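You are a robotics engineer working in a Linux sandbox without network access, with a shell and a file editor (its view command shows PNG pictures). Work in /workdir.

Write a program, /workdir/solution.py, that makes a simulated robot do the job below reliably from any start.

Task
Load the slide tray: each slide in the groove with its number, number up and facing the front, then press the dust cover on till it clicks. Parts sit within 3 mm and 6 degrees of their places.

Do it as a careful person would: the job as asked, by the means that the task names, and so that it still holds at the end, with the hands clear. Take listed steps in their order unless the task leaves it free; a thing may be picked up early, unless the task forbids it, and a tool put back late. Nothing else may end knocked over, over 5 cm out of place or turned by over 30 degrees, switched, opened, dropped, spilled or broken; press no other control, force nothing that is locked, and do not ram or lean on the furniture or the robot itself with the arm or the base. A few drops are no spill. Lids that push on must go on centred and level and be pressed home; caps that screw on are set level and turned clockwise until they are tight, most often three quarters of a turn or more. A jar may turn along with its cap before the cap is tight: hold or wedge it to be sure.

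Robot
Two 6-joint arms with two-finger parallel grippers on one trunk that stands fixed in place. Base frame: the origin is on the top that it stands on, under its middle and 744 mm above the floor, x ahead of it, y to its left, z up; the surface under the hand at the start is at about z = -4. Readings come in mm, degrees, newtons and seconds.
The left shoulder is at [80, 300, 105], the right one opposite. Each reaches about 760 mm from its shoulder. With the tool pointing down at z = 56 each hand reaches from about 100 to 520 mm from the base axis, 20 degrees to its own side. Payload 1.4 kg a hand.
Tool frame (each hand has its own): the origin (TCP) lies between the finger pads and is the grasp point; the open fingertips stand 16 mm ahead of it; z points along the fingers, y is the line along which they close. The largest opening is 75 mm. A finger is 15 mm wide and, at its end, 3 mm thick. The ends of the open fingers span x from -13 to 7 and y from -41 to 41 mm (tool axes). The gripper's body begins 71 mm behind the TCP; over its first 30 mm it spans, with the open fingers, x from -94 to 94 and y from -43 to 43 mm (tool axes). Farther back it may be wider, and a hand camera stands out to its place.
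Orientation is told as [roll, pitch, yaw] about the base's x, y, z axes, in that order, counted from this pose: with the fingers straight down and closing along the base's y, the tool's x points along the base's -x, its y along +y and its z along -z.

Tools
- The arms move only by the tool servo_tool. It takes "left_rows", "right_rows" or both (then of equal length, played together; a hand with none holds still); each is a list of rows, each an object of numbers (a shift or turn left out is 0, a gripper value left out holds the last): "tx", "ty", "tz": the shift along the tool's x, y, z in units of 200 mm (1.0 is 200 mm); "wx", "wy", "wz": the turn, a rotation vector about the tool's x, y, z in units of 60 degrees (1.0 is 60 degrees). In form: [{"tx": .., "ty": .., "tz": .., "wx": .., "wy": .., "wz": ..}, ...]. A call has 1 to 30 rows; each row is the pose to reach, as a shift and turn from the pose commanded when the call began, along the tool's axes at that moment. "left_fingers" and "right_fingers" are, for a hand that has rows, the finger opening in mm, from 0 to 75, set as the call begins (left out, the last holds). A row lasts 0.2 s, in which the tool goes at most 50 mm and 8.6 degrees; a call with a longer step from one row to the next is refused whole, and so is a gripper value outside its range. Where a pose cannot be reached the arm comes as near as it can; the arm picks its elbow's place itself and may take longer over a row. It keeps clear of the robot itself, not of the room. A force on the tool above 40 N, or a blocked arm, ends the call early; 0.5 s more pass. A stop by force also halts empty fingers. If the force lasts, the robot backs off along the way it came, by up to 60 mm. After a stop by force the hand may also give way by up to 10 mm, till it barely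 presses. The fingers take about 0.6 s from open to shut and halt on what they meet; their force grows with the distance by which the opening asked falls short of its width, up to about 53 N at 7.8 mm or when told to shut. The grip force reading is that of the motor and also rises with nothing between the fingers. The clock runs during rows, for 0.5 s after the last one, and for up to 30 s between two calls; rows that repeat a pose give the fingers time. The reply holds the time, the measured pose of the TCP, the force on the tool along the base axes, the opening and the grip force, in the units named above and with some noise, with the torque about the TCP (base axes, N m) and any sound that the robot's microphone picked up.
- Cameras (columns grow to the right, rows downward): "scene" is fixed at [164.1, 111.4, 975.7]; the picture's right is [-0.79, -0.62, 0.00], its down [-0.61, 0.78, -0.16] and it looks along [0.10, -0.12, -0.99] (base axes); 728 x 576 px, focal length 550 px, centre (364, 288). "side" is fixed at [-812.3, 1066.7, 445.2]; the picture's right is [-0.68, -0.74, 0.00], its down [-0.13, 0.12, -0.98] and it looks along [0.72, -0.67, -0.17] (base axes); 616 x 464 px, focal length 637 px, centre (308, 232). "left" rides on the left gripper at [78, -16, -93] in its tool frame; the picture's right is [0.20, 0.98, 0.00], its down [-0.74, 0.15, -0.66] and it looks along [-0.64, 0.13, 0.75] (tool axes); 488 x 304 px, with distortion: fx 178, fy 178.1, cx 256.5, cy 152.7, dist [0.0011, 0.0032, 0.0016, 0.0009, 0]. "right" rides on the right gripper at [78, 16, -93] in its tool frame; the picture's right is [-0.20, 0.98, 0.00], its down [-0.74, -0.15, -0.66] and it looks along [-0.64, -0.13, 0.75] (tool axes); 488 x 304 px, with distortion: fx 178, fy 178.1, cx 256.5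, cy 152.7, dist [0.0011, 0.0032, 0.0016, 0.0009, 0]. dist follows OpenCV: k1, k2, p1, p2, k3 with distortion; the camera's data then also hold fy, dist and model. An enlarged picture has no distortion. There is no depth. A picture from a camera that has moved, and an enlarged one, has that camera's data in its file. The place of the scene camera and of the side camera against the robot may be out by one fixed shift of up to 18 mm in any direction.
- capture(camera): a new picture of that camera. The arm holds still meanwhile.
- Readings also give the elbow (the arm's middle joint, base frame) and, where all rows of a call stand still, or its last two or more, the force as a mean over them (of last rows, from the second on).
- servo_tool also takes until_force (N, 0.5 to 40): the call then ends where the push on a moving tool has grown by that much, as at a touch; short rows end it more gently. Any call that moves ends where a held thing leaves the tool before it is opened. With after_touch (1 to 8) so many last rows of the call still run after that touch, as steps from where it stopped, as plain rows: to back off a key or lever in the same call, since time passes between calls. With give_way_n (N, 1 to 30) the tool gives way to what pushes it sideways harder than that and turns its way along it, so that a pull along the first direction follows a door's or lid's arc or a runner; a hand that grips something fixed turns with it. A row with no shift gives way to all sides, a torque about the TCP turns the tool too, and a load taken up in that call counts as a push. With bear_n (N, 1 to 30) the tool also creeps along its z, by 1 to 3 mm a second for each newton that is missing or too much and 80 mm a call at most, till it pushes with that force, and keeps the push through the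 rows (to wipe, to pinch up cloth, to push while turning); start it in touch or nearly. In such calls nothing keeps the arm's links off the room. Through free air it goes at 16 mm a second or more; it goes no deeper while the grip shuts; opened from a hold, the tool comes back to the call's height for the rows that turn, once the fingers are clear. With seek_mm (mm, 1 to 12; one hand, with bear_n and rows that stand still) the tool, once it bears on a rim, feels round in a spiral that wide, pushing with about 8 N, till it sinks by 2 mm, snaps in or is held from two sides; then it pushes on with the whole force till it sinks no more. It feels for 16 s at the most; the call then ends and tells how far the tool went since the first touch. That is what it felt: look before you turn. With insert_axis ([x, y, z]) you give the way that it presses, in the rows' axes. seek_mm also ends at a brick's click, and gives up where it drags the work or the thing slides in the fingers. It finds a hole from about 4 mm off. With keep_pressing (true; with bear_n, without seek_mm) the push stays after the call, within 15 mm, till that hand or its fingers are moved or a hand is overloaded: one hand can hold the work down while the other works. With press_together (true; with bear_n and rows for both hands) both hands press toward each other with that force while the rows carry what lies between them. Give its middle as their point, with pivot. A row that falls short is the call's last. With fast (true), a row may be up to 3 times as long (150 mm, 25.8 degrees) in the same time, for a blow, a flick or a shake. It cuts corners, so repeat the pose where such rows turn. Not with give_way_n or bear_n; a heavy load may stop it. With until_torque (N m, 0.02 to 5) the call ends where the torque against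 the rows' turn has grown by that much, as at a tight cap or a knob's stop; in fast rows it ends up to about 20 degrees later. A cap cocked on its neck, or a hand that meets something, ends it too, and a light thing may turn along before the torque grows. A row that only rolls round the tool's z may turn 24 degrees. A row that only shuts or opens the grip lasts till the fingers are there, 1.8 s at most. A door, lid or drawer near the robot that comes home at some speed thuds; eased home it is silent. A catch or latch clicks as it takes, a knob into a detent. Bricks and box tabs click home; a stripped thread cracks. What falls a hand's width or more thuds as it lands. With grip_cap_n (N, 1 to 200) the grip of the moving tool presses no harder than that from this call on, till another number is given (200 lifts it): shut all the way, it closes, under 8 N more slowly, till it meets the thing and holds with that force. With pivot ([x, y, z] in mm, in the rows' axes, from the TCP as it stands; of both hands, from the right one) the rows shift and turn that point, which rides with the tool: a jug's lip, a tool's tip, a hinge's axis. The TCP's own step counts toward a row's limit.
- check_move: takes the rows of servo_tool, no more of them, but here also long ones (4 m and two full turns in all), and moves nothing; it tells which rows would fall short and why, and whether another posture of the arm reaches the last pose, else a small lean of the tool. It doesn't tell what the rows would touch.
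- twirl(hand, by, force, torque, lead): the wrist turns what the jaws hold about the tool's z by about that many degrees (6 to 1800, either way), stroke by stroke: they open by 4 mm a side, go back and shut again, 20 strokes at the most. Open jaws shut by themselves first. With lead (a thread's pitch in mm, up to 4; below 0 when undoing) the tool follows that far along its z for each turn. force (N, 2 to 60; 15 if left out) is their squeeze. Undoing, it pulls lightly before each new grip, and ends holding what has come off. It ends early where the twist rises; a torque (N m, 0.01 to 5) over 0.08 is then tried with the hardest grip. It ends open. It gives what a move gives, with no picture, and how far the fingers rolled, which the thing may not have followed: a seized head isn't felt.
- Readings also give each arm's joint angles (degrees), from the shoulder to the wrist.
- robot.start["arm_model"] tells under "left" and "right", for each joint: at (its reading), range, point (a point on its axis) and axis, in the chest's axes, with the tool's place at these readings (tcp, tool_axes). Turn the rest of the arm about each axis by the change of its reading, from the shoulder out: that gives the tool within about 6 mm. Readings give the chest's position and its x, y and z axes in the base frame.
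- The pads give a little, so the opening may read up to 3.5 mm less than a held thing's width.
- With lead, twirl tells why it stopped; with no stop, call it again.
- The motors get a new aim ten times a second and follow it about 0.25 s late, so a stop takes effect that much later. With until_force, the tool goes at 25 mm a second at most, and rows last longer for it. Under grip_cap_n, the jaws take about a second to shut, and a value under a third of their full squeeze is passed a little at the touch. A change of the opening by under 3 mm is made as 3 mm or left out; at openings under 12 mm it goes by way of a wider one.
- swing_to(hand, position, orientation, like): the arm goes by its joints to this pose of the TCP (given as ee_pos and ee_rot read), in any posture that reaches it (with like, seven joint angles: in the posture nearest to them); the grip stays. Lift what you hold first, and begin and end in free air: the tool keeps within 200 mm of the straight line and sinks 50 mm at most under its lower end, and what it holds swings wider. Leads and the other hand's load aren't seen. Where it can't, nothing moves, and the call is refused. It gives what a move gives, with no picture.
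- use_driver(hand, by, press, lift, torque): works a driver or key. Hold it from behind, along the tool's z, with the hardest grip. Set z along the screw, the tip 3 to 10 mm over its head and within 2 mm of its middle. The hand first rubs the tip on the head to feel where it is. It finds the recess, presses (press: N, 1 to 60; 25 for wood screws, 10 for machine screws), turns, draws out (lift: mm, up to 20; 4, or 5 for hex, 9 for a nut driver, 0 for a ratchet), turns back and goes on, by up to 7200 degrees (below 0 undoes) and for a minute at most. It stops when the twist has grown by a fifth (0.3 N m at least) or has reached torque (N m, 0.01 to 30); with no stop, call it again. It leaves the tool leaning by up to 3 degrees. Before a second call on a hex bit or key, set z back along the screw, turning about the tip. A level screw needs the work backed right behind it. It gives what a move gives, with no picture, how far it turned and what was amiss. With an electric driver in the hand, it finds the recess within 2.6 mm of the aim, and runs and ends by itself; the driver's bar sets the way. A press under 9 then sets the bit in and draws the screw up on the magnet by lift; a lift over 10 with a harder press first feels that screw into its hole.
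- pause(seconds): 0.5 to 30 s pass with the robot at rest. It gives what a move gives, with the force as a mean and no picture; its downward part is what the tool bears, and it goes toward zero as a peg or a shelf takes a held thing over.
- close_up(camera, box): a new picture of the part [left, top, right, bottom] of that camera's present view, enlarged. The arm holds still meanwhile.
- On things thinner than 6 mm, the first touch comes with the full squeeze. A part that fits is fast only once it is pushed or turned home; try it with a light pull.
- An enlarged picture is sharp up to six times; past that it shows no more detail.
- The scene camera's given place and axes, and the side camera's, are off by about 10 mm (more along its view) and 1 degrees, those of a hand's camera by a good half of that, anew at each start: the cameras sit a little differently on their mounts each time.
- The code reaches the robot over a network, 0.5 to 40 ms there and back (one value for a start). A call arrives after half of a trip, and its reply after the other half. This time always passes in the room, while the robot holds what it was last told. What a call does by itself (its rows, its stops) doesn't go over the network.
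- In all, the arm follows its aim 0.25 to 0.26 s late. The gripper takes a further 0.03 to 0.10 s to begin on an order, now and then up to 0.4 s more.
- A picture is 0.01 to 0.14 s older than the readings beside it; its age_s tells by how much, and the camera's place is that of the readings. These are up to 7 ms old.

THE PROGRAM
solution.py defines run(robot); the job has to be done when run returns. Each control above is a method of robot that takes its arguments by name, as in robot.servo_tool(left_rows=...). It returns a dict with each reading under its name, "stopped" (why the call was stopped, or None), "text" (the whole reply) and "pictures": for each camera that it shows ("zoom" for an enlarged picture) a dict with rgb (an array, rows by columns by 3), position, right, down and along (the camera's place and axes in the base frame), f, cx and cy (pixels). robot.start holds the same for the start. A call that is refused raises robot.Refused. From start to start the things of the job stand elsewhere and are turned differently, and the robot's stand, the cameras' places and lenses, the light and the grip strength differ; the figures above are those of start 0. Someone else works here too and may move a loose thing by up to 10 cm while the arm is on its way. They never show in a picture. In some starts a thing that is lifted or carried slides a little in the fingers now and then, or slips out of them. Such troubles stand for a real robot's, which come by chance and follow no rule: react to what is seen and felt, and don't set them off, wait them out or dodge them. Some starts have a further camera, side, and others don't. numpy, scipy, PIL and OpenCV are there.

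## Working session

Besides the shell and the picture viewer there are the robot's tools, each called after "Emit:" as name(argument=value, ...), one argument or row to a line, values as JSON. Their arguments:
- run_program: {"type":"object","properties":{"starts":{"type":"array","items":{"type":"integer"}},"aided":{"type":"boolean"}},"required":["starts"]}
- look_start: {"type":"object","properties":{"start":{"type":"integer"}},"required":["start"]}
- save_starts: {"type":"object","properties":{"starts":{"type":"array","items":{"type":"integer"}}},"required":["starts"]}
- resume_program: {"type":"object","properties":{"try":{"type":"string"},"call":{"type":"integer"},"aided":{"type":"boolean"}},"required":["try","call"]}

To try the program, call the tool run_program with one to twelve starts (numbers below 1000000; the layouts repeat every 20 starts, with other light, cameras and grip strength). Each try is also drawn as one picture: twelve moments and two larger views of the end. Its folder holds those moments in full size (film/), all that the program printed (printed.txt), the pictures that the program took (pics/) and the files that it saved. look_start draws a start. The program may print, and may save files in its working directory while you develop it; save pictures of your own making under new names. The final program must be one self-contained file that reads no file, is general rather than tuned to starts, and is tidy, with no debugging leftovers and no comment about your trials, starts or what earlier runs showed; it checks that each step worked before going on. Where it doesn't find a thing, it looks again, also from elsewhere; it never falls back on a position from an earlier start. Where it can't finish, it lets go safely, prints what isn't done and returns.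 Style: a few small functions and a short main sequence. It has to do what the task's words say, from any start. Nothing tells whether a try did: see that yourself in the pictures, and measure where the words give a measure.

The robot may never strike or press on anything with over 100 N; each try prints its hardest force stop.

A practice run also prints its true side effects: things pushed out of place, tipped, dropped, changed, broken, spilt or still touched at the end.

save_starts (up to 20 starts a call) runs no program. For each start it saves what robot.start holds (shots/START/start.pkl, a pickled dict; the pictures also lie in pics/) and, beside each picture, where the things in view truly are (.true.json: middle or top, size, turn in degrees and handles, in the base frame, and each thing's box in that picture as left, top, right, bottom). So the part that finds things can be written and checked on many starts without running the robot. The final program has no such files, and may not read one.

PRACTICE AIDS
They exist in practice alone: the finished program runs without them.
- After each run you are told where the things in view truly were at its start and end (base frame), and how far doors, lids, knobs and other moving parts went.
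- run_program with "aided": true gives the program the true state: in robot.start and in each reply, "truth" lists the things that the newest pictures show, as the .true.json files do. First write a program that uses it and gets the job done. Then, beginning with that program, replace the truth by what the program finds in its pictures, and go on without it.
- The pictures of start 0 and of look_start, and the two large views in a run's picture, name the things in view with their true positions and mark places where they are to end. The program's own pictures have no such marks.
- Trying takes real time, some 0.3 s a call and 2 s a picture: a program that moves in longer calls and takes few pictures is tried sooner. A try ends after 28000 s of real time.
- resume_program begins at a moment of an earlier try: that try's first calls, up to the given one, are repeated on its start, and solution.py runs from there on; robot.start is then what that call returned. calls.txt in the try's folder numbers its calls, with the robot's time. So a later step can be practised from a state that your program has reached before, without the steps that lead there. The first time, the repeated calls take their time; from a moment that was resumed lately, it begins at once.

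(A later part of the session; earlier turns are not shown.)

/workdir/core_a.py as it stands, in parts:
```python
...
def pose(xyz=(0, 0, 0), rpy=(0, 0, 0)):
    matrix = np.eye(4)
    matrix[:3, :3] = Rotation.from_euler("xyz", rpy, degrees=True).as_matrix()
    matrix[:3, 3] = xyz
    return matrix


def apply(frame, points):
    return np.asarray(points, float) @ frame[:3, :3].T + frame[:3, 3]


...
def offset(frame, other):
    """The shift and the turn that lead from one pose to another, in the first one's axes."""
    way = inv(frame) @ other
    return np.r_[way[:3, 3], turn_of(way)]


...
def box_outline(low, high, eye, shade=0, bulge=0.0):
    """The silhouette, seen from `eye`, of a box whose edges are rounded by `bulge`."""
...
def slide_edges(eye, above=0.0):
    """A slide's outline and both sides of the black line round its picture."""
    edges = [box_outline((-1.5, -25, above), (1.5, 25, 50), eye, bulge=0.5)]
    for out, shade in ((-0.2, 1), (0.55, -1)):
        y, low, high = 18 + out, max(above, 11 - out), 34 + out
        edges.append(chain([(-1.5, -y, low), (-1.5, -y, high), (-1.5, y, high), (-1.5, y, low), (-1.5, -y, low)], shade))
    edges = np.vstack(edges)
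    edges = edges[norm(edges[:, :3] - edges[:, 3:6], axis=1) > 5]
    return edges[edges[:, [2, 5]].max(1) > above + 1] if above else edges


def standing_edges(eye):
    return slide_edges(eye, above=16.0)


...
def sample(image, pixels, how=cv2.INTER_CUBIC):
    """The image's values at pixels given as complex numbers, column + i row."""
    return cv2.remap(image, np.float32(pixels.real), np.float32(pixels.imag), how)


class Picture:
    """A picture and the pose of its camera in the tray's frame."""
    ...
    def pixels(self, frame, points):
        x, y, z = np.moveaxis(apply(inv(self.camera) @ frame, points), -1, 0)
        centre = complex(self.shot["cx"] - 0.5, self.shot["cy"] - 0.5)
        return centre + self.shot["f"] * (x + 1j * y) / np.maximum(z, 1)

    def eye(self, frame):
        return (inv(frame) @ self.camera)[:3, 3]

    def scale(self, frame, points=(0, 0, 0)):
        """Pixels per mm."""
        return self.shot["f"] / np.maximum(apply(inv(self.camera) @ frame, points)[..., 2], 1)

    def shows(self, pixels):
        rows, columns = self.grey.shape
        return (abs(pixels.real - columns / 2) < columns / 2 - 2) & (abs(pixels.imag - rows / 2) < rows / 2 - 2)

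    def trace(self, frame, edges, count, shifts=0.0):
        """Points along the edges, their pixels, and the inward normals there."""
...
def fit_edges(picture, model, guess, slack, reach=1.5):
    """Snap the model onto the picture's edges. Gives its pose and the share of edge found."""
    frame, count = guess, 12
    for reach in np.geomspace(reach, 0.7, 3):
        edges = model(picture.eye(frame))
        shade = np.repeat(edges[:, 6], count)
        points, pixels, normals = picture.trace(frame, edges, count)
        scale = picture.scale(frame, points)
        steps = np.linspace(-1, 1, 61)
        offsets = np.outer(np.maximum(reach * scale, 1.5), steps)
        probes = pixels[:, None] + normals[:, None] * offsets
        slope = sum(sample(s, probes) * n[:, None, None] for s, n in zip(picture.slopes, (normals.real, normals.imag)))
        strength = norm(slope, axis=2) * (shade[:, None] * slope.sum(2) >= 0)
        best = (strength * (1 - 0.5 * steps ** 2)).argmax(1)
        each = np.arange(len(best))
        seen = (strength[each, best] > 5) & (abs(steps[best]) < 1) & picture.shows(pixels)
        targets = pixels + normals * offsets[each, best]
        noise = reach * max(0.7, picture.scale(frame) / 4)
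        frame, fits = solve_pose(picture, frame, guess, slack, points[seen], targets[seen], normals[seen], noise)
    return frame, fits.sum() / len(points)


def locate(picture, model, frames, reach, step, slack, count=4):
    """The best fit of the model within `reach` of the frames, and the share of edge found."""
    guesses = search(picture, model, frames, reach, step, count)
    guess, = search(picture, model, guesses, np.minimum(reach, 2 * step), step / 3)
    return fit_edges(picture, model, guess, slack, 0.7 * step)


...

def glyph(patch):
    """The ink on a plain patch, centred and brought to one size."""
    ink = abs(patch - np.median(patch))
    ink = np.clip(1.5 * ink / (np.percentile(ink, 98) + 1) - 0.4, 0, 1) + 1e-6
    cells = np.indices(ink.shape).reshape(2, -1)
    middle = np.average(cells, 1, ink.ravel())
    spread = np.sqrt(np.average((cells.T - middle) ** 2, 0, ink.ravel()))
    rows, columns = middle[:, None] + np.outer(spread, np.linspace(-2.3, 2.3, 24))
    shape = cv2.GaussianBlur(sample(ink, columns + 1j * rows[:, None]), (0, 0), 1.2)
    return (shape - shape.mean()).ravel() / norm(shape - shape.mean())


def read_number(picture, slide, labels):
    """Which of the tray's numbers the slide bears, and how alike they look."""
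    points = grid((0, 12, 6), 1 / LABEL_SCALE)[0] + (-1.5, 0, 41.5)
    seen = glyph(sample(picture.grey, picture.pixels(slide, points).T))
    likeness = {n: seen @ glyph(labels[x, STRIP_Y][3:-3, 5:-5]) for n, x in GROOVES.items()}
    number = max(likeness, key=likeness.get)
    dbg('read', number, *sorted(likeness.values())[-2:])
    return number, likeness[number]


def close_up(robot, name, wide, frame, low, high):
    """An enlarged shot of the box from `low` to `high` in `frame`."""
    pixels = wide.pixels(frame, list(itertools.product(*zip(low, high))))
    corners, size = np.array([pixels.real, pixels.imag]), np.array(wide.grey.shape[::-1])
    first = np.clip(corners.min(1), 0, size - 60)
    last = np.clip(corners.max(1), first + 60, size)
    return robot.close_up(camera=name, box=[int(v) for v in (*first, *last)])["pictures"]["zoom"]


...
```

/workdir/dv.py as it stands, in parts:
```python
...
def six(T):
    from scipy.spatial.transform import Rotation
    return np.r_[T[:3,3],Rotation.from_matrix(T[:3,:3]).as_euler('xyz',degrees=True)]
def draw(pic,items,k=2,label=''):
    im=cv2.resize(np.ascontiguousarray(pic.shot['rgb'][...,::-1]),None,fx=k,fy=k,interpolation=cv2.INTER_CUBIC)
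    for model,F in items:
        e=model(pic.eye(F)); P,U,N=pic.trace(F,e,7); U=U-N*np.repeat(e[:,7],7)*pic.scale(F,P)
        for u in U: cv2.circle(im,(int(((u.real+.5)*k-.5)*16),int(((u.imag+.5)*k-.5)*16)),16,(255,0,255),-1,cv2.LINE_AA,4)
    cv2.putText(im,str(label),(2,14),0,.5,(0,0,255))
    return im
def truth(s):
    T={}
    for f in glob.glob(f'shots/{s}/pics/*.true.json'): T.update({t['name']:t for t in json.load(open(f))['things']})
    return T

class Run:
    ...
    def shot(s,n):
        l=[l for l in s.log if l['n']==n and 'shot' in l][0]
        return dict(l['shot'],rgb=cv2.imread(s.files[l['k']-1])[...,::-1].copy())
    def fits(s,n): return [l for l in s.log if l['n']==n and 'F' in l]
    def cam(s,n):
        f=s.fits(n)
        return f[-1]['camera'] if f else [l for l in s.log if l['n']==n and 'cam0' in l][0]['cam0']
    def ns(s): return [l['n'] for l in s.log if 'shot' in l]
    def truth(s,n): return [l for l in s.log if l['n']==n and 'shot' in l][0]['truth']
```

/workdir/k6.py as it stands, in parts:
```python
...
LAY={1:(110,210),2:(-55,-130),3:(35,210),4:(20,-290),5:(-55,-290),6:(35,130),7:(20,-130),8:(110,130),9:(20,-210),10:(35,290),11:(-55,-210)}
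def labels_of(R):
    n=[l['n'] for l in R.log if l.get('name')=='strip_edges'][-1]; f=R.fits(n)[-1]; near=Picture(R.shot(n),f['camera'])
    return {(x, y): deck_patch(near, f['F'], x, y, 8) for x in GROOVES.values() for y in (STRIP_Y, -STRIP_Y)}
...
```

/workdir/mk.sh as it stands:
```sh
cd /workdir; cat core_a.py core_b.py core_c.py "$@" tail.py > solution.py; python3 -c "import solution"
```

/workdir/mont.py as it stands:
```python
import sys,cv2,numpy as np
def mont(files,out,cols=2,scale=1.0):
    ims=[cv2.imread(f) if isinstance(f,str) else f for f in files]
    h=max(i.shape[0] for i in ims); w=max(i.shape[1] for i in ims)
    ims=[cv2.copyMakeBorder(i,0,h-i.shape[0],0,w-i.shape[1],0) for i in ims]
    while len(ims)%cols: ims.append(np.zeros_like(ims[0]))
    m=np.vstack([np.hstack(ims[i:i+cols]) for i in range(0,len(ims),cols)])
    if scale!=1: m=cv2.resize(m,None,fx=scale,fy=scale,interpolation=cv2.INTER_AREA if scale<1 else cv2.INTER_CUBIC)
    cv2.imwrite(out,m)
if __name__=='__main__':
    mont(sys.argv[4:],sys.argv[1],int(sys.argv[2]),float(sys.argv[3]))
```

View /workdir/v/a.png

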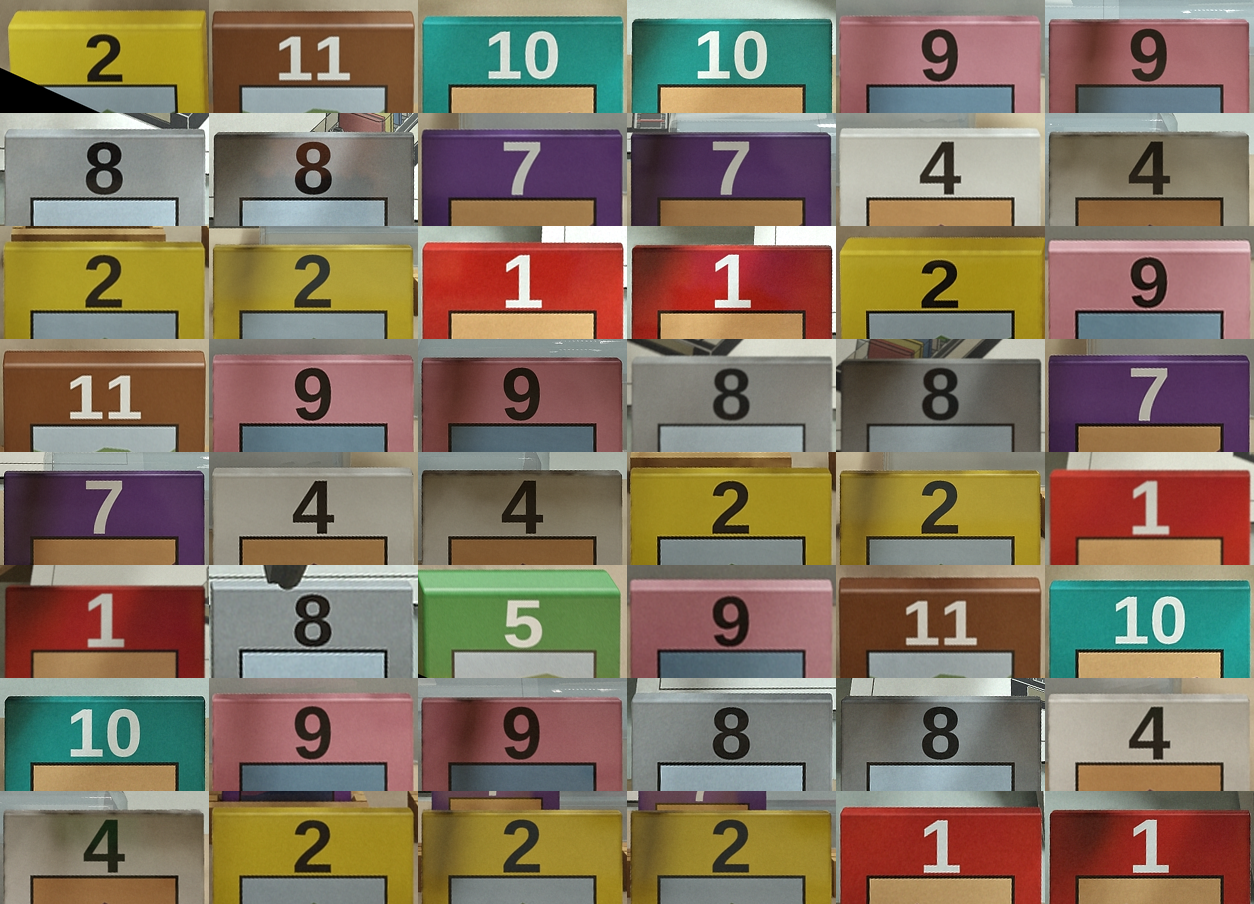

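View /workdir/v/b.png

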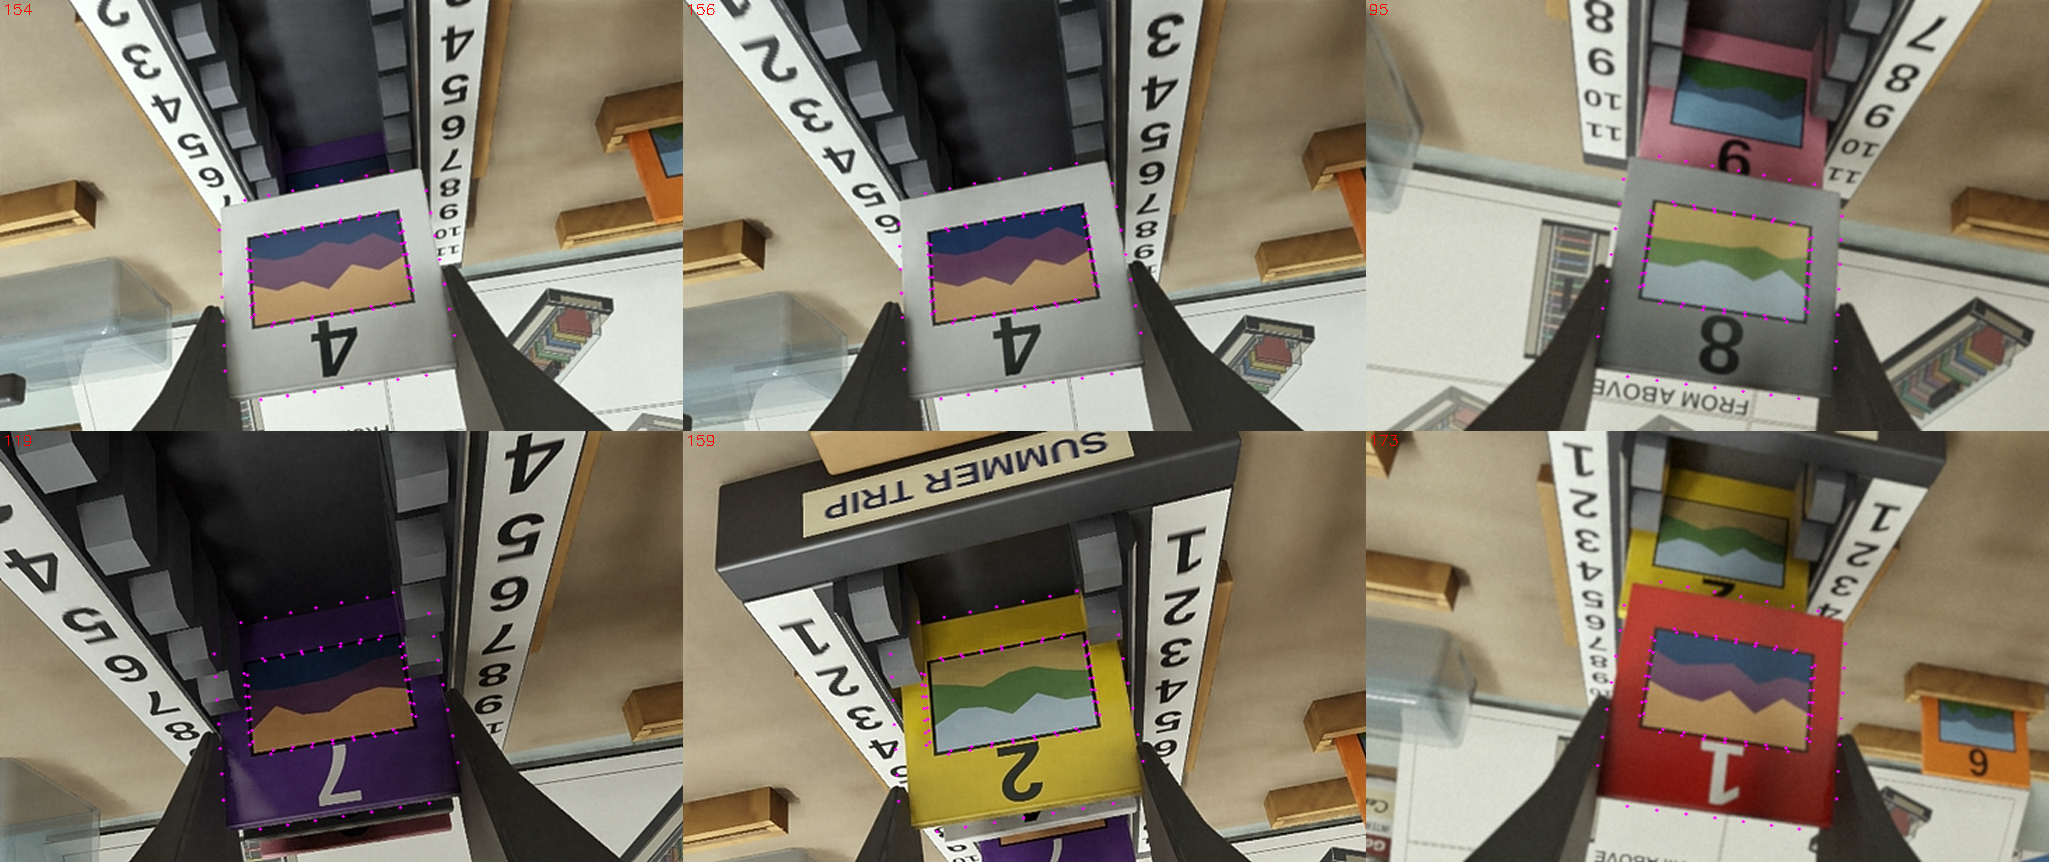

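```bash
cd /workdir && python3 - <<'E'
s=open('core_a.py').read()
s=s.replace("targets = pixels + normals * offsets[each, best]","targets = picture.pixels(frame, points) + normals * offsets[each, best]")
s=s.replace("((-0.2, 1), (0.55, -1))","((-0.15, 1), (0.6, -1))")
s=s.replace('''    ink = abs(patch - np.median(patch))
''','''    low, middle, high = np.percentile(patch, (4, 50, 96))
    ink = cv2.morphologyEx(patch if high - middle > middle - low else -patch, cv2.MORPH_TOPHAT, np.ones((15, 15)))
''')
open('core_a.py','w').write(s)
s=open('dv.py').read()
s=s.replace("; U=U-N*np.repeat(e[:,7],7)*pic.scale(F,P)","")
open('dv.py','w').write(s)
E
python3 k6.py 010_start0 010_start4 010_start9
```

```text
59 2 2 [-3.6 -2.1 -0.4 -0.1  1.3  0.1 63.  98.7]
010_start0 33 [-2.   0.2 -0.4  0.   0.6  0.1 96.5 96.6] [1.2 2.7 1.  0.6 0.8 0.6 6.5 2.2] 
 held [ 0.2  0.  -0.1  0.1  0.1  0.2 94.9 91.1] [0.2 0.1 0.2 0.3 0.3 0.7 3.7 4.7] 6.528399229049683
23 1 1 [  1.2   4.3  -0.    0.3  -0.2   0.1 100.   91.7]
24 1 1 [  1.2   4.3   0.    0.4  -0.3   0.2 100.   91.6]
32 1 1 [  1.1   2.3  -0.1   0.4  -0.1  -0.  100.   91.7]
127 4 4 [ 0.1 -3.3 -0.2 -0.6 -0.1  0.9 95.4 88.2]
152 held [ 1.5  0.1 -1.3  1.3  0.8  1.7 93.1 79.2]
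159 held [-2.4 -0.3  2.   1.4 -2.6  2.2 82.6 80. ]
010_start4 32 [-0.9 -0.  -0.3  0.   0.6  0.2 97.1 96.5] [1.5 3.1 0.8 0.7 0.8 0.6 4.  2.8] 
 held [ 0.3 -0.  -0.2  0.3  0.1  0.3 93.9 87.5] [0.8 0.1 0.7 0.6 0.8 1.1 4.1 6.2] 6.170142889022827
22 1 1 [ -0.    3.5   0.1   0.3   0.9   0.2 100.   91.9]
29 10 10 [-1.9  3.2  1.2 -0.5  1.3 -0.6 99.1 91.7]
36 1 1 [ -0.    1.3   0.2   0.4   0.5  -0.  100.   92. ]
142 4 4 [ 3.7 -4.4 -0.4 -0.7 -0.2  0.6 97.2 90.1]
193 held [ 2.2  0.1 16.2  1.1  0.9  1.4 89.6 56.7]
010_start9 33 [ 0.2 -0.6  0.1  0.   0.8  0.1 96.9 95.5] [1.4 3.1 1.4 0.7 0.9 0.6 3.4 2.5] 
 held [ 0.4  0.   0.5  0.2  0.2  0.5 95.3 91.1] [0.5 0.1 3.3 0.5 0.4 0.8 4.2 9.1] 6.806837797164917
```

View /workdir/v/b.png

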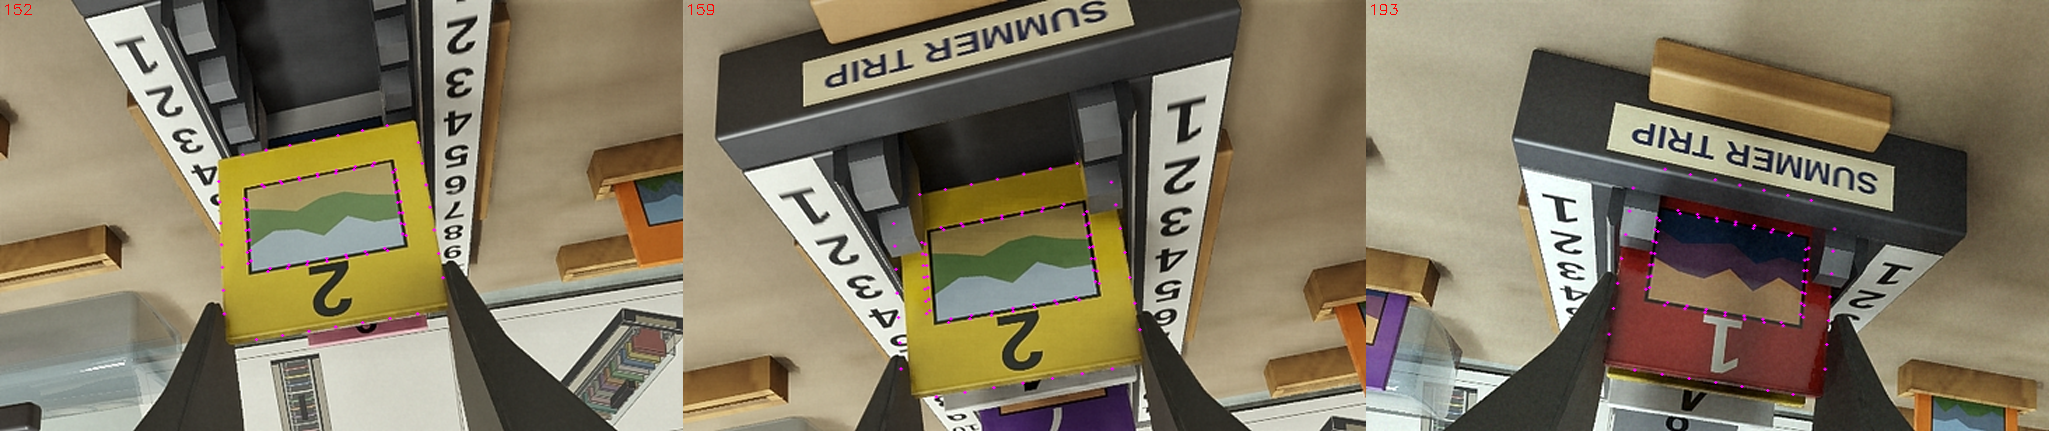

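```bash
cd /workdir && cat > k8.py <<'E'
from k6 import *
D=[]
for d in ('010_start0','010_start4','010_start9'):
    R=Run(d); labels=labels_of(R)
    for n in R.ns():
        fs=R.fits(n)
        if not fs: continue
        b=max(fs,key=lambda l:l['q']); p=Picture(R.shot(n),b['camera'])
        if b['name']!='standing_edges' or p.shot['f']<400: continue
        k=min(LAY,key=lambda k:norm(b['F'][:2,3]-LAY[k]))
        if norm(b['F'][:2,3]-LAY[k])>12: continue
        F,q=locate(p,standing_edges,[pose((*LAY[k],0))],(14,14,10),2,(5,5,5,1,1,1)); D.append((p,F,labels,k))
src=open('core_a.py').read(); src=src[src.index('def glyph'):src.index('def close_up')]
for nm,rep in [('15',[]),('21',[('(15, 15)','(21, 21)')]),('27',[('(15, 15)','(27, 27)')]),('refl15',[('(15, 15))','(15, 15)), borderType=cv2.BORDER_CONSTANT, borderValue=1e3')]),
   ('21,thr',[('(15, 15)','(21, 21)'),('1.5 * ink','2 * ink'),('- 0.4, 0','- 0.7, 0')]),('27,thr',[('(15, 15)','(27, 27)'),('1.5 * ink','2.5 * ink'),('- 0.4, 0','- 1.0, 0')]),
   ('21,thr,tall',[('(15, 15)','(21, 21)'),('1.5 * ink','2.5 * ink'),('- 0.4, 0','- 1.0, 0'),('(0, 12, 6)','(0, 11, 6.7)'),('41.5','42')])]:
    s=src
    for a,b in rep: assert a in s; s=s.replace(a,b)
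    L=[]; dbg=lambda *a:L.append(a[1:]); exec(s)
    for p,F,labels,k in D: read_number(p,F,labels)
    L=np.array(L); print(nm,(L[:,0]!=[d[3] for d in D]).sum(),np.sort(L[:,2])[:5]*100,L[:,2].mean()*100,np.sort(L[:,2]-L[:,1])[:4]*100)
E
python3 k8.py
cat > k9.py <<'E'
from k6 import *
ims=[]
for d in ('010_start0','010_start4','010_start9'):
    R=Run(d); ns=[n for n in R.ns() if R.fits(n) and R.fits(n)[0]['name']=='cover_edges']; rel=None
    for n in ns:
        b=max(R.fits(n),key=lambda l:l['q']); p=Picture(R.shot(n),b['camera']); T=R.truth(n); t=T['slide tray']; c=T['dust cover']
        B=pose([*t['centre'][:2],t['foot_top_z'][0]],[0,0,t['yaw']+90]); tr=np.r_[apply(inv(B),c['centre']),c['yaw']-t['yaw']-90,c['tilt']]
        if b['F'][2,3]<15:
            F,q=locate(p,cover_edges,[pose((100,-210,0))],(10,10,10),2,(5,5,5,1,1,2)); rel=inv(p.camera)@F
        else:
            g=p.camera@rel
            F,q=locate(p,cover_edges,[g@pose((0,0,48),(0,a,0))@pose((0,0,-48)) for a in (0,-2,2,-4,4,-6,6)],(8,0,10),2,(3,.3,3,.3,2,.3))
        print(n,six(F),round(q,2),offset(p.camera@rel,F),'mid',apply(F,(0,0,28)),'true',tr)
        if n in ns[2:5]: ims.append(draw(p,[(cover_edges,F)],1.4,n))
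mont(ims,'v/a.png',3)
E
python3 k9.py
```

```text
15 0 [88.2 90.1 91.6 91.7 91.7] 96.20895987870742 [8.3 9.1 9.3 9.7]
21 0 [88.4 89.  92.6 92.9 93.1] 96.66396044954962 [7.9 9.1 9.4 9.5]
27 0 [85.1 90.2 91.7 92.2 92.5] 96.46693626228644 [2.6 7.2 7.4 7.4]
refl15 19 [62.1 63.7 65.1 65.2 65.2] 82.66454138317887 [0.2 0.5 0.6 0.9]
21,thr 0 [88.9 92.6 92.7 92.8 92.9] 97.11770172021828 [9.5 9.8 9.8 9.9]
27,thr 0 [91.6 91.7 92.  92.  92.5] 97.13682136973556 [8.4 8.5 9.1 9.7]
21,thr,tall 0 [91.3 91.8 91.8 91.8 92. ] 96.91186237091921 [9.1 9.3 9.3 9.4]
204 [  98.1 -211.9   -0.5   -0.4    0.3    0.3] 0.99 [-0.  0.  0. -0.  0. -0.] mid [  98.2 -211.7   27.5] true [  97.1 -210.4   28.    -1.     0. ]
206 [  97.2 -212.3   -0.5   -0.7    0.3    0.4] 0.85 [ 0.  0.  0. -0. -0.  0.] mid [  97.3 -211.9   27.5] true [  97.1 -210.4   28.    -1.     0. ]
208 [  97.1 -211.1   -0.3   -0.4    0.9    0.2] 0.95 [ 0. -0.  0. -0. -0.  0.] mid [  97.5 -210.8   27.7] true [  97.1 -210.4   28.    -1.     0. ]
214 [ 0.6 -2.  63.1 -0.3  1.3 90. ] 0.9 [ 0.  -0.7 -0.4 -0.3  0.2 -0. ] mid [ 0.4 -1.3 91.1] true [-0.1 -1.  91.  89.   0. ]
216 [-3.1 -1.2 65.6 -1.3  2.5 88.9] 0.87 [-0.1 -0.5 -0.2 -0.2  0.7 -0.1] mid [-3.7  0.  93.6] true [-4.   0.2 93.  88.   2. ]
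218 [ 2.6  0.2 46.4 -1.7  8.1 88.2] 0.7 [ 2.4  0.1 -1.7 -0.  -0.3  0.4] mid [ 1.9  4.2 74.1] true [ 4.2  3.8 74.  88.   7. ]
220 [ 1.3  2.8 45.9 -0.5 11.8 89.4] 0.76 [ 1.3 -0.5 -0.2 -0.6 -2.3 -0.2] mid [ 1.1  8.5 73.3] true [ 2.5  9.9 72.  89.  13. ]
222 [ 1.1  2.1 44.2  0.7 11.4 89.5] 0.69 [-2.1 -0.2  0.1 -0.1  1.2  0.1] mid [ 1.5  7.7 71.6] true [ 2.5  8.9 70.  89.  12. ]
224 [ 0.2  2.3 42.8  1.3 12.7 89.6] 0.72 [-2.   0.1  0.2  0.1  0.9  0.2] mid [ 0.9  8.5 70.1] true [ 2.5  9.9 69.  90.  14. ]
226 [ 1.4  6.1 43.3  1.6  2.9 89.6] 0.74 [-0.5  0.2  2.2  0.8 -5.6  0. ] mid [ 2.2  7.5 71.3] true [ 2.5  8.9 68.  90.  13. ]
228 [ 1.4  7.9 41.1 -1.1  0.9 89.5] 0.67 [ 0.1 -0.2  2.3  0.6 -5.2 -0.1] mid [ 0.8  8.4 69.1] true [ 3.4  7.8 69.  90.  12. ]
237 [ 3.1  2.1 34.  -1.6 11.9 88.6] 0.72 [-5.3  0.1  0.3  0.2  7.3 -0.2] mid [ 2.4  7.9 61.4] true [ 5.4  7.7 70.  89.  10. ]
187 [  96.1 -215.     1.3   -0.5    0.    -0.1] 0.97 [-0.  0.  0. -0.  0. -0.] mid [  96.1 -214.8   29.3] true [ 100.1 -210.    28.     0.     0. ]
189 [  96.5 -215.8    1.3   -0.7   -0.3   -0.1] 0.86 [ 0.  0.  0. -0. -0.  0.] mid [  96.4 -215.4   29.3] true [ 100.1 -210.    28.     0.     0. ]
191 [  96.4 -214.7    1.9   -0.4    0.2   -0.3] 0.88 [ 0.  0.  0. -0.  0. -0.] mid [  96.5 -214.6   29.9] true [ 100.1 -210.    28.     0.     0. ]
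197 [-2.1  1.8 63.   0.2  3.8 89.7] 0.8 [-0.3 -0.7 -0.9  0.1  3.1  0.1] mid [-2.   3.6 90.9] true [-0.2  3.  92.  90.   1. ]
199 [ 3.5  1.9 62.4  1.3  5.5 92.4] 0.69 [ 1.2 -0.5 -2.   0.4  2.6  0.6] mid [ 4.   4.6 90.2] true [ 5.8  3.3 92.  93.   2. ]
201 [ 0.5  1.6 35.5  1.4  2.5 94.7] 0.79 [ 2.1 -0.7 -1.6  0.2 -0.   0.6] mid [ 1.1  2.9 63.5] true [ 2.   1.1 64.  94.   2. ]
203 [ 0.9 -0.2 33.   2.7  9.6 93.7] 0.65 [ 1.4 -0.4 -4.6 -0.1  7.3 -0.1] mid [ 1.9  4.6 60.5] true [ 4.   0.1 64.  93.   3. ]
205 [ 6.9  1.1 35.6  2.7  7.2 94.3] 0.73 [ 2.3 -0.5 -1.9  0.3  0.2  0.6] mid [ 7.9  4.7 63.4] true [ 8.9  3.3 64.  94.   7. ]
207 [ 3.4  0.8 34.9  3.2  3.2 94.3] 0.74 [ 2.1 -0.5 -1.9  0.3  0.5  0.7] mid [ 4.8  2.5 62.8] true [ 6.   1.2 64.  94.   3. ]
209 [ 5.2  1.6 36.9  3.4  4.  95.3] 0.74 [ 2.1 -0.6 -1.9  0.4  0.5  0.8] mid [ 6.6  3.7 64.8] true [ 7.9  2.3 66.  94.   4. ]
211 [ 4.4  1.7 31.1  2.6  7.  94.8] 0.7 [ 2.  -0.5 -2.1  0.4  1.   0.6] mid [ 5.4  5.2 58.9] true [ 5.9  3.2 60.  94.   5. ]
220 [ 4.3  1.7 30.9  1.9  5.4 94.4] 0.8 [ 2.2 -0.6 -1.9  0.3  0.6  0.7] mid [ 5.1  4.4 58.7] true [ 5.9  2.2 60.  94.   4. ]
198 [ 102.  -213.3   -0.5   -0.7    0.     0.4] 0.98 [ 0. -0.  0. -0. -0. -0.] mid [ 102.  -213.    27.5] true [  99.6 -209.1   28.     0.     0. ]
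200 [ 101.4 -212.1    0.5   -0.7    0.     0.1] 0.95 [ 0.  0. -0.  0. -0.  0.] mid [ 101.4 -211.8   28.5] true [  99.6 -209.1   28.     0.     0. ]
202 [ 101.2 -211.1    0.6   -0.3    0.7   -0.1] 0.92 [-0. -0. -0. -0.  0. -0.] mid [ 101.6 -211.    28.6] true [  99.6 -209.1   28.     0.     0. ]
208 [-1.7 -0.  64.3  0.6  1.6 90.6] 0.82 [ 2.  -1.1 -1.7  0.1  0.6  1. ] mid [-1.5  0.7 92.3] true [ 0. -0. 92. 90.  0.]
210 [ 4.   4.3 58.6 -0.8  5.1 90.2] 0.67 [ 2.4 -1.1 -1.7 -0.  -0.1  0.8] mid [ 3.6  6.8 86.5] true [ 4.5  5.4 86.  90.   4. ]
212 [ 1.3  0.6 34.5 -0.1  8.9 89.9] 0.69 [ 2.9 -0.7 -1.8 -0.3 -0.7  0.4] mid [ 1.3  4.9 62.2] true [ 2.6  4.2 63.  90.   8. ]
214 [-4.9  0.6 31.7 -0.3  7.1 89. ] 0.69 [ 2.6 -0.8 -2.1  0.1  0.3  0.4] mid [-5.   4.1 59.4] true [-3.3  2.7 60.  89.   6. ]
216 [-3.6  0.5 34.4 -1.   1.1 87.2] 0.78 [ 2.5 -1.2 -1.6 -0.  -0.1  0.8] mid [-4.1  1.1 62.4] true [-2.9 -1.3 63.  87.   1. ]
218 [ 0.8  1.1 36.7 -0.1 -0.9 88.6] 0.72 [ 2.7 -1.1 -1.7 -0.1 -0.3  0.7] mid [ 0.7  0.7 64.7] true [ 2.2 -1.8 65.  88.   2. ]
220 [ 5.1 -1.9 41.   1.   0.5 91.7] 0.73 [ 2.5 -1.2 -1.6 -0.  -0.3  0.8] mid [ 5.6 -1.6 69. ] true [ 6.2 -2.5 69.  91.   1. ]
222 [  4.7 -13.2  34.8   1.7   3.   91.6] 0.53 [-9.7  0.5  2.5  0.5  1.9  0.1] mid [  5.5 -11.8  62.7] true [ 7.1 -1.4 58.  92.   1. ]
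231 [  5.5 -12.3  33.7   1.3   1.6  91.3] 0.51 [-9.5  0.7  2.6  0.1  2.2  0.1] mid [  6.1 -11.5  61.6] true [ 8.2 -2.3 58.  92.   2. ]
```

View /workdir/v/a.png

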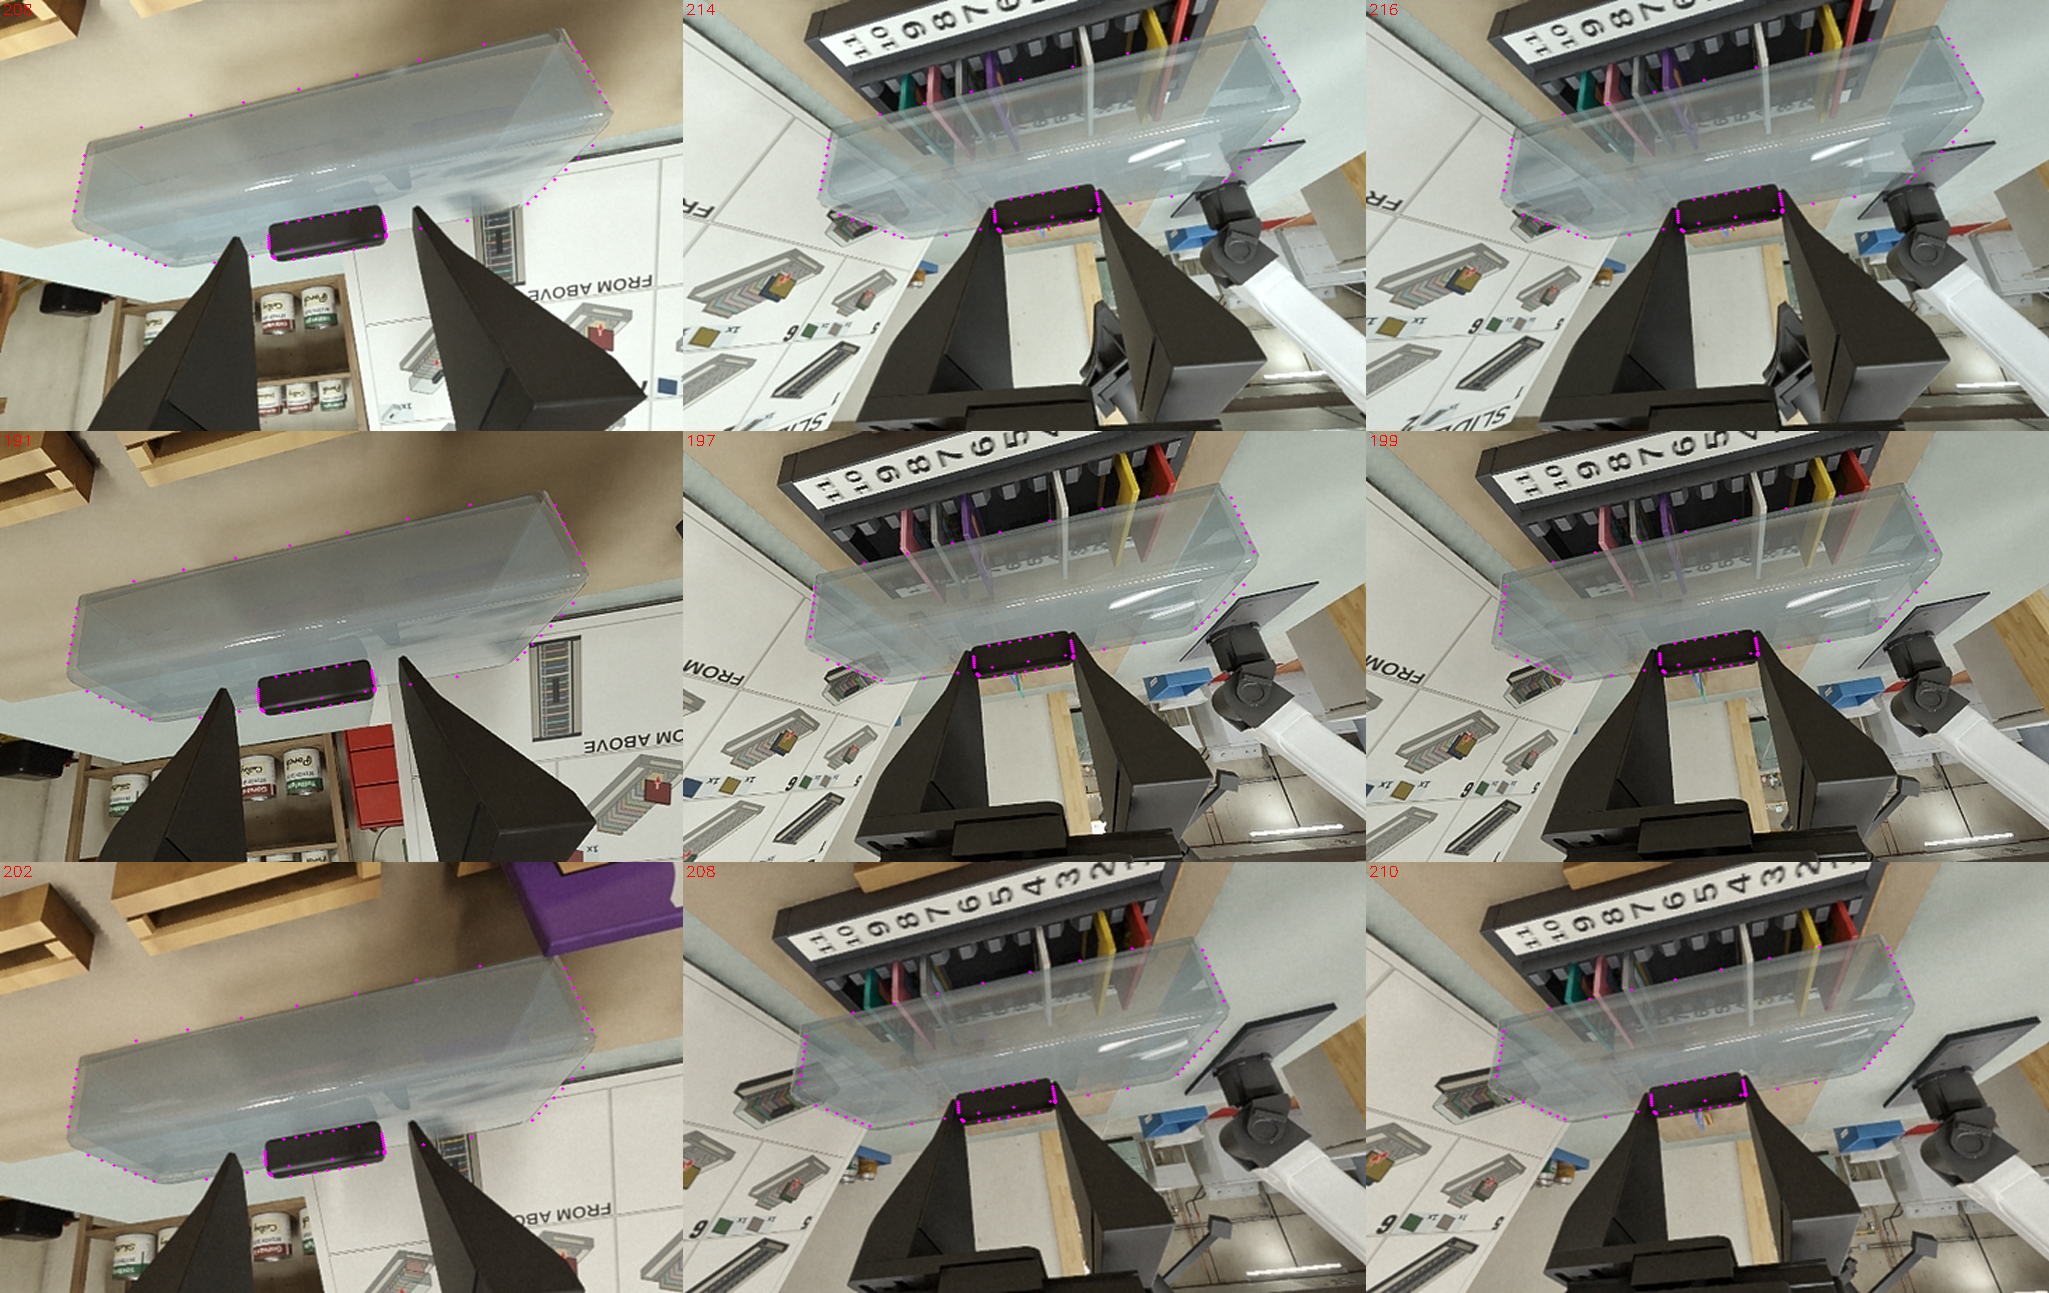

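```bash
cd /workdir && sed -i 's/np.ones((15, 15))/np.ones((23, 23))/; s/np.clip(1.5 \* ink \/ (np.percentile(ink, 98) + 1) - 0.4, 0, 1)/np.clip(2.3 * ink \/ (np.percentile(ink, 98) + 1) - 0.9, 0, 1)/' core_a.py && cat > k10.py <<'E'
from k6 import *
P=[]
for d,ns in (('010_start0',(204,206,208)),('010_start4',(187,189,191)),('010_start9',(198,200,202))):
    R=Run(d)
    for n in ns:
        p=Picture(R.shot(n),R.cam(n)); P.append([p,locate(p,cover_edges,[pose((100,-210,0))],(10,10,10),2,(5,5,5,1,1,2))[0]])
def mk(x):
    H,r,z0,hw,h0,h1,hr=x
    return lambda eye: np.vstack([box_outline((-32.5,-96.5,z0),(32.5,96.5,H),eye,0,r),box_outline((-hw,-25,h0),(hw,25,h1),eye,-1,hr)])
x=np.array([42,4.5,-2.5,6,41,56,3.5])
for it in range(4):
    obs=[]
    for p,F in P:
        e=mk(x)(p.eye(F)); Pt,U,N=p.trace(F,e,12); t=np.linspace(-1,1,41)*(3.5 if it<2 else 2)
        pr=U[:,None]+N[:,None]*t; g=sample(p.slopes[0],pr)*N.real[:,None,None]+sample(p.slopes[1],pr)*N.imag[:,None,None]
        s=(norm(g,axis=2)*p.shows(U)[:,None]).reshape(len(e),12,-1).mean(1); k=s.argmax(1); ok=(k>0)&(k<40)&(s.max(1)>4)
        V=(U+N*np.repeat(t[k],12)).reshape(-1,12)[:,[2,9]]; obs.append((V[ok&(e[:,6]==0)].ravel(),V[ok&(e[:,6]!=0)].ravel()))
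    def res(v):
        out=[]
        for i,((p,F),ob) in enumerate(zip(P,obs)):
            c=v[7+6*i:13+6*i]; G=F@pose(c[:3],c[3:]); e=mk(v[:7])(p.eye(G))
            for ee,U in zip((e[e[:,6]==0],e[e[:,6]!=0]),ob):
                _,V,N=p.trace(G,ee,2); A,B=V[::2],V[1::2]; N=-1j*(B-A)/abs(B-A); m=(((U[:,None]-A)/N).real).min(1)/.6; out.append(np.sign(m)*np.sqrt(np.log1p(m*m)))
            out.append(six(G)[3:5]/(.7,.3)); out.append([G[2,3]/1.5])
        return np.r_[np.concatenate(out),(v[5]-56)*5,(v[3]-6)*2]
    v=least_squares(res,np.r_[x,np.zeros(6*len(P))],max_nfev=12).x; x=v[:7]
    for i,q in enumerate(P): c=v[7+6*i:13+6*i]; q[1]=q[1]@pose(c[:3],c[3:])
    print(x,np.median(abs(res(v))))
for p,F in P: print(six(F),fit_edges(p,mk(x),F,(5,5,5,1,1,2))[1])
mont([draw(p,[(mk(x),F)],2,'') for p,F in (P[1],P[2],P[5],P[8])],'v/a.png',2)
E
python3 k10.py
```

```text
[41.   3.5 -2.1  6.  40.  56.   3. ] 0.4714654895791238
[41.   3.6 -2.1  6.1 40.  56.1  3.3] 0.21044628473887728
[41.   3.5 -2.1  6.  40.  56.   3.1] 0.19310590678000258
[41.   3.5 -2.1  6.  40.1 56.   3.1] 0.16286755808150216
[  98.8 -211.9   -0.7   -0.4    0.     0.5] 0.9791666666666666
[  98.1 -212.3   -0.4   -0.8    0.2    0.3] 0.9027777777777778
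[  98.2 -211.    -0.2   -0.4    0.1    0.1] 0.9444444444444444
[  97.  -215.1    0.8   -0.5    0.     0.1] 0.9861111111111112
[  97.2 -215.8    1.4   -0.7    0.1   -0.2] 0.9513888888888888
[  97.3 -215.     1.7   -0.6    0.1   -0.3] 0.9583333333333334
[ 102.8 -213.2   -0.7   -0.5   -0.     0.7] 0.9791666666666666
[ 102.2 -212.4    0.2   -1.     0.     0.2] 0.9791666666666666
[ 102.3 -211.5    0.4   -0.7    0.     0.1] 0.9513888888888888
```

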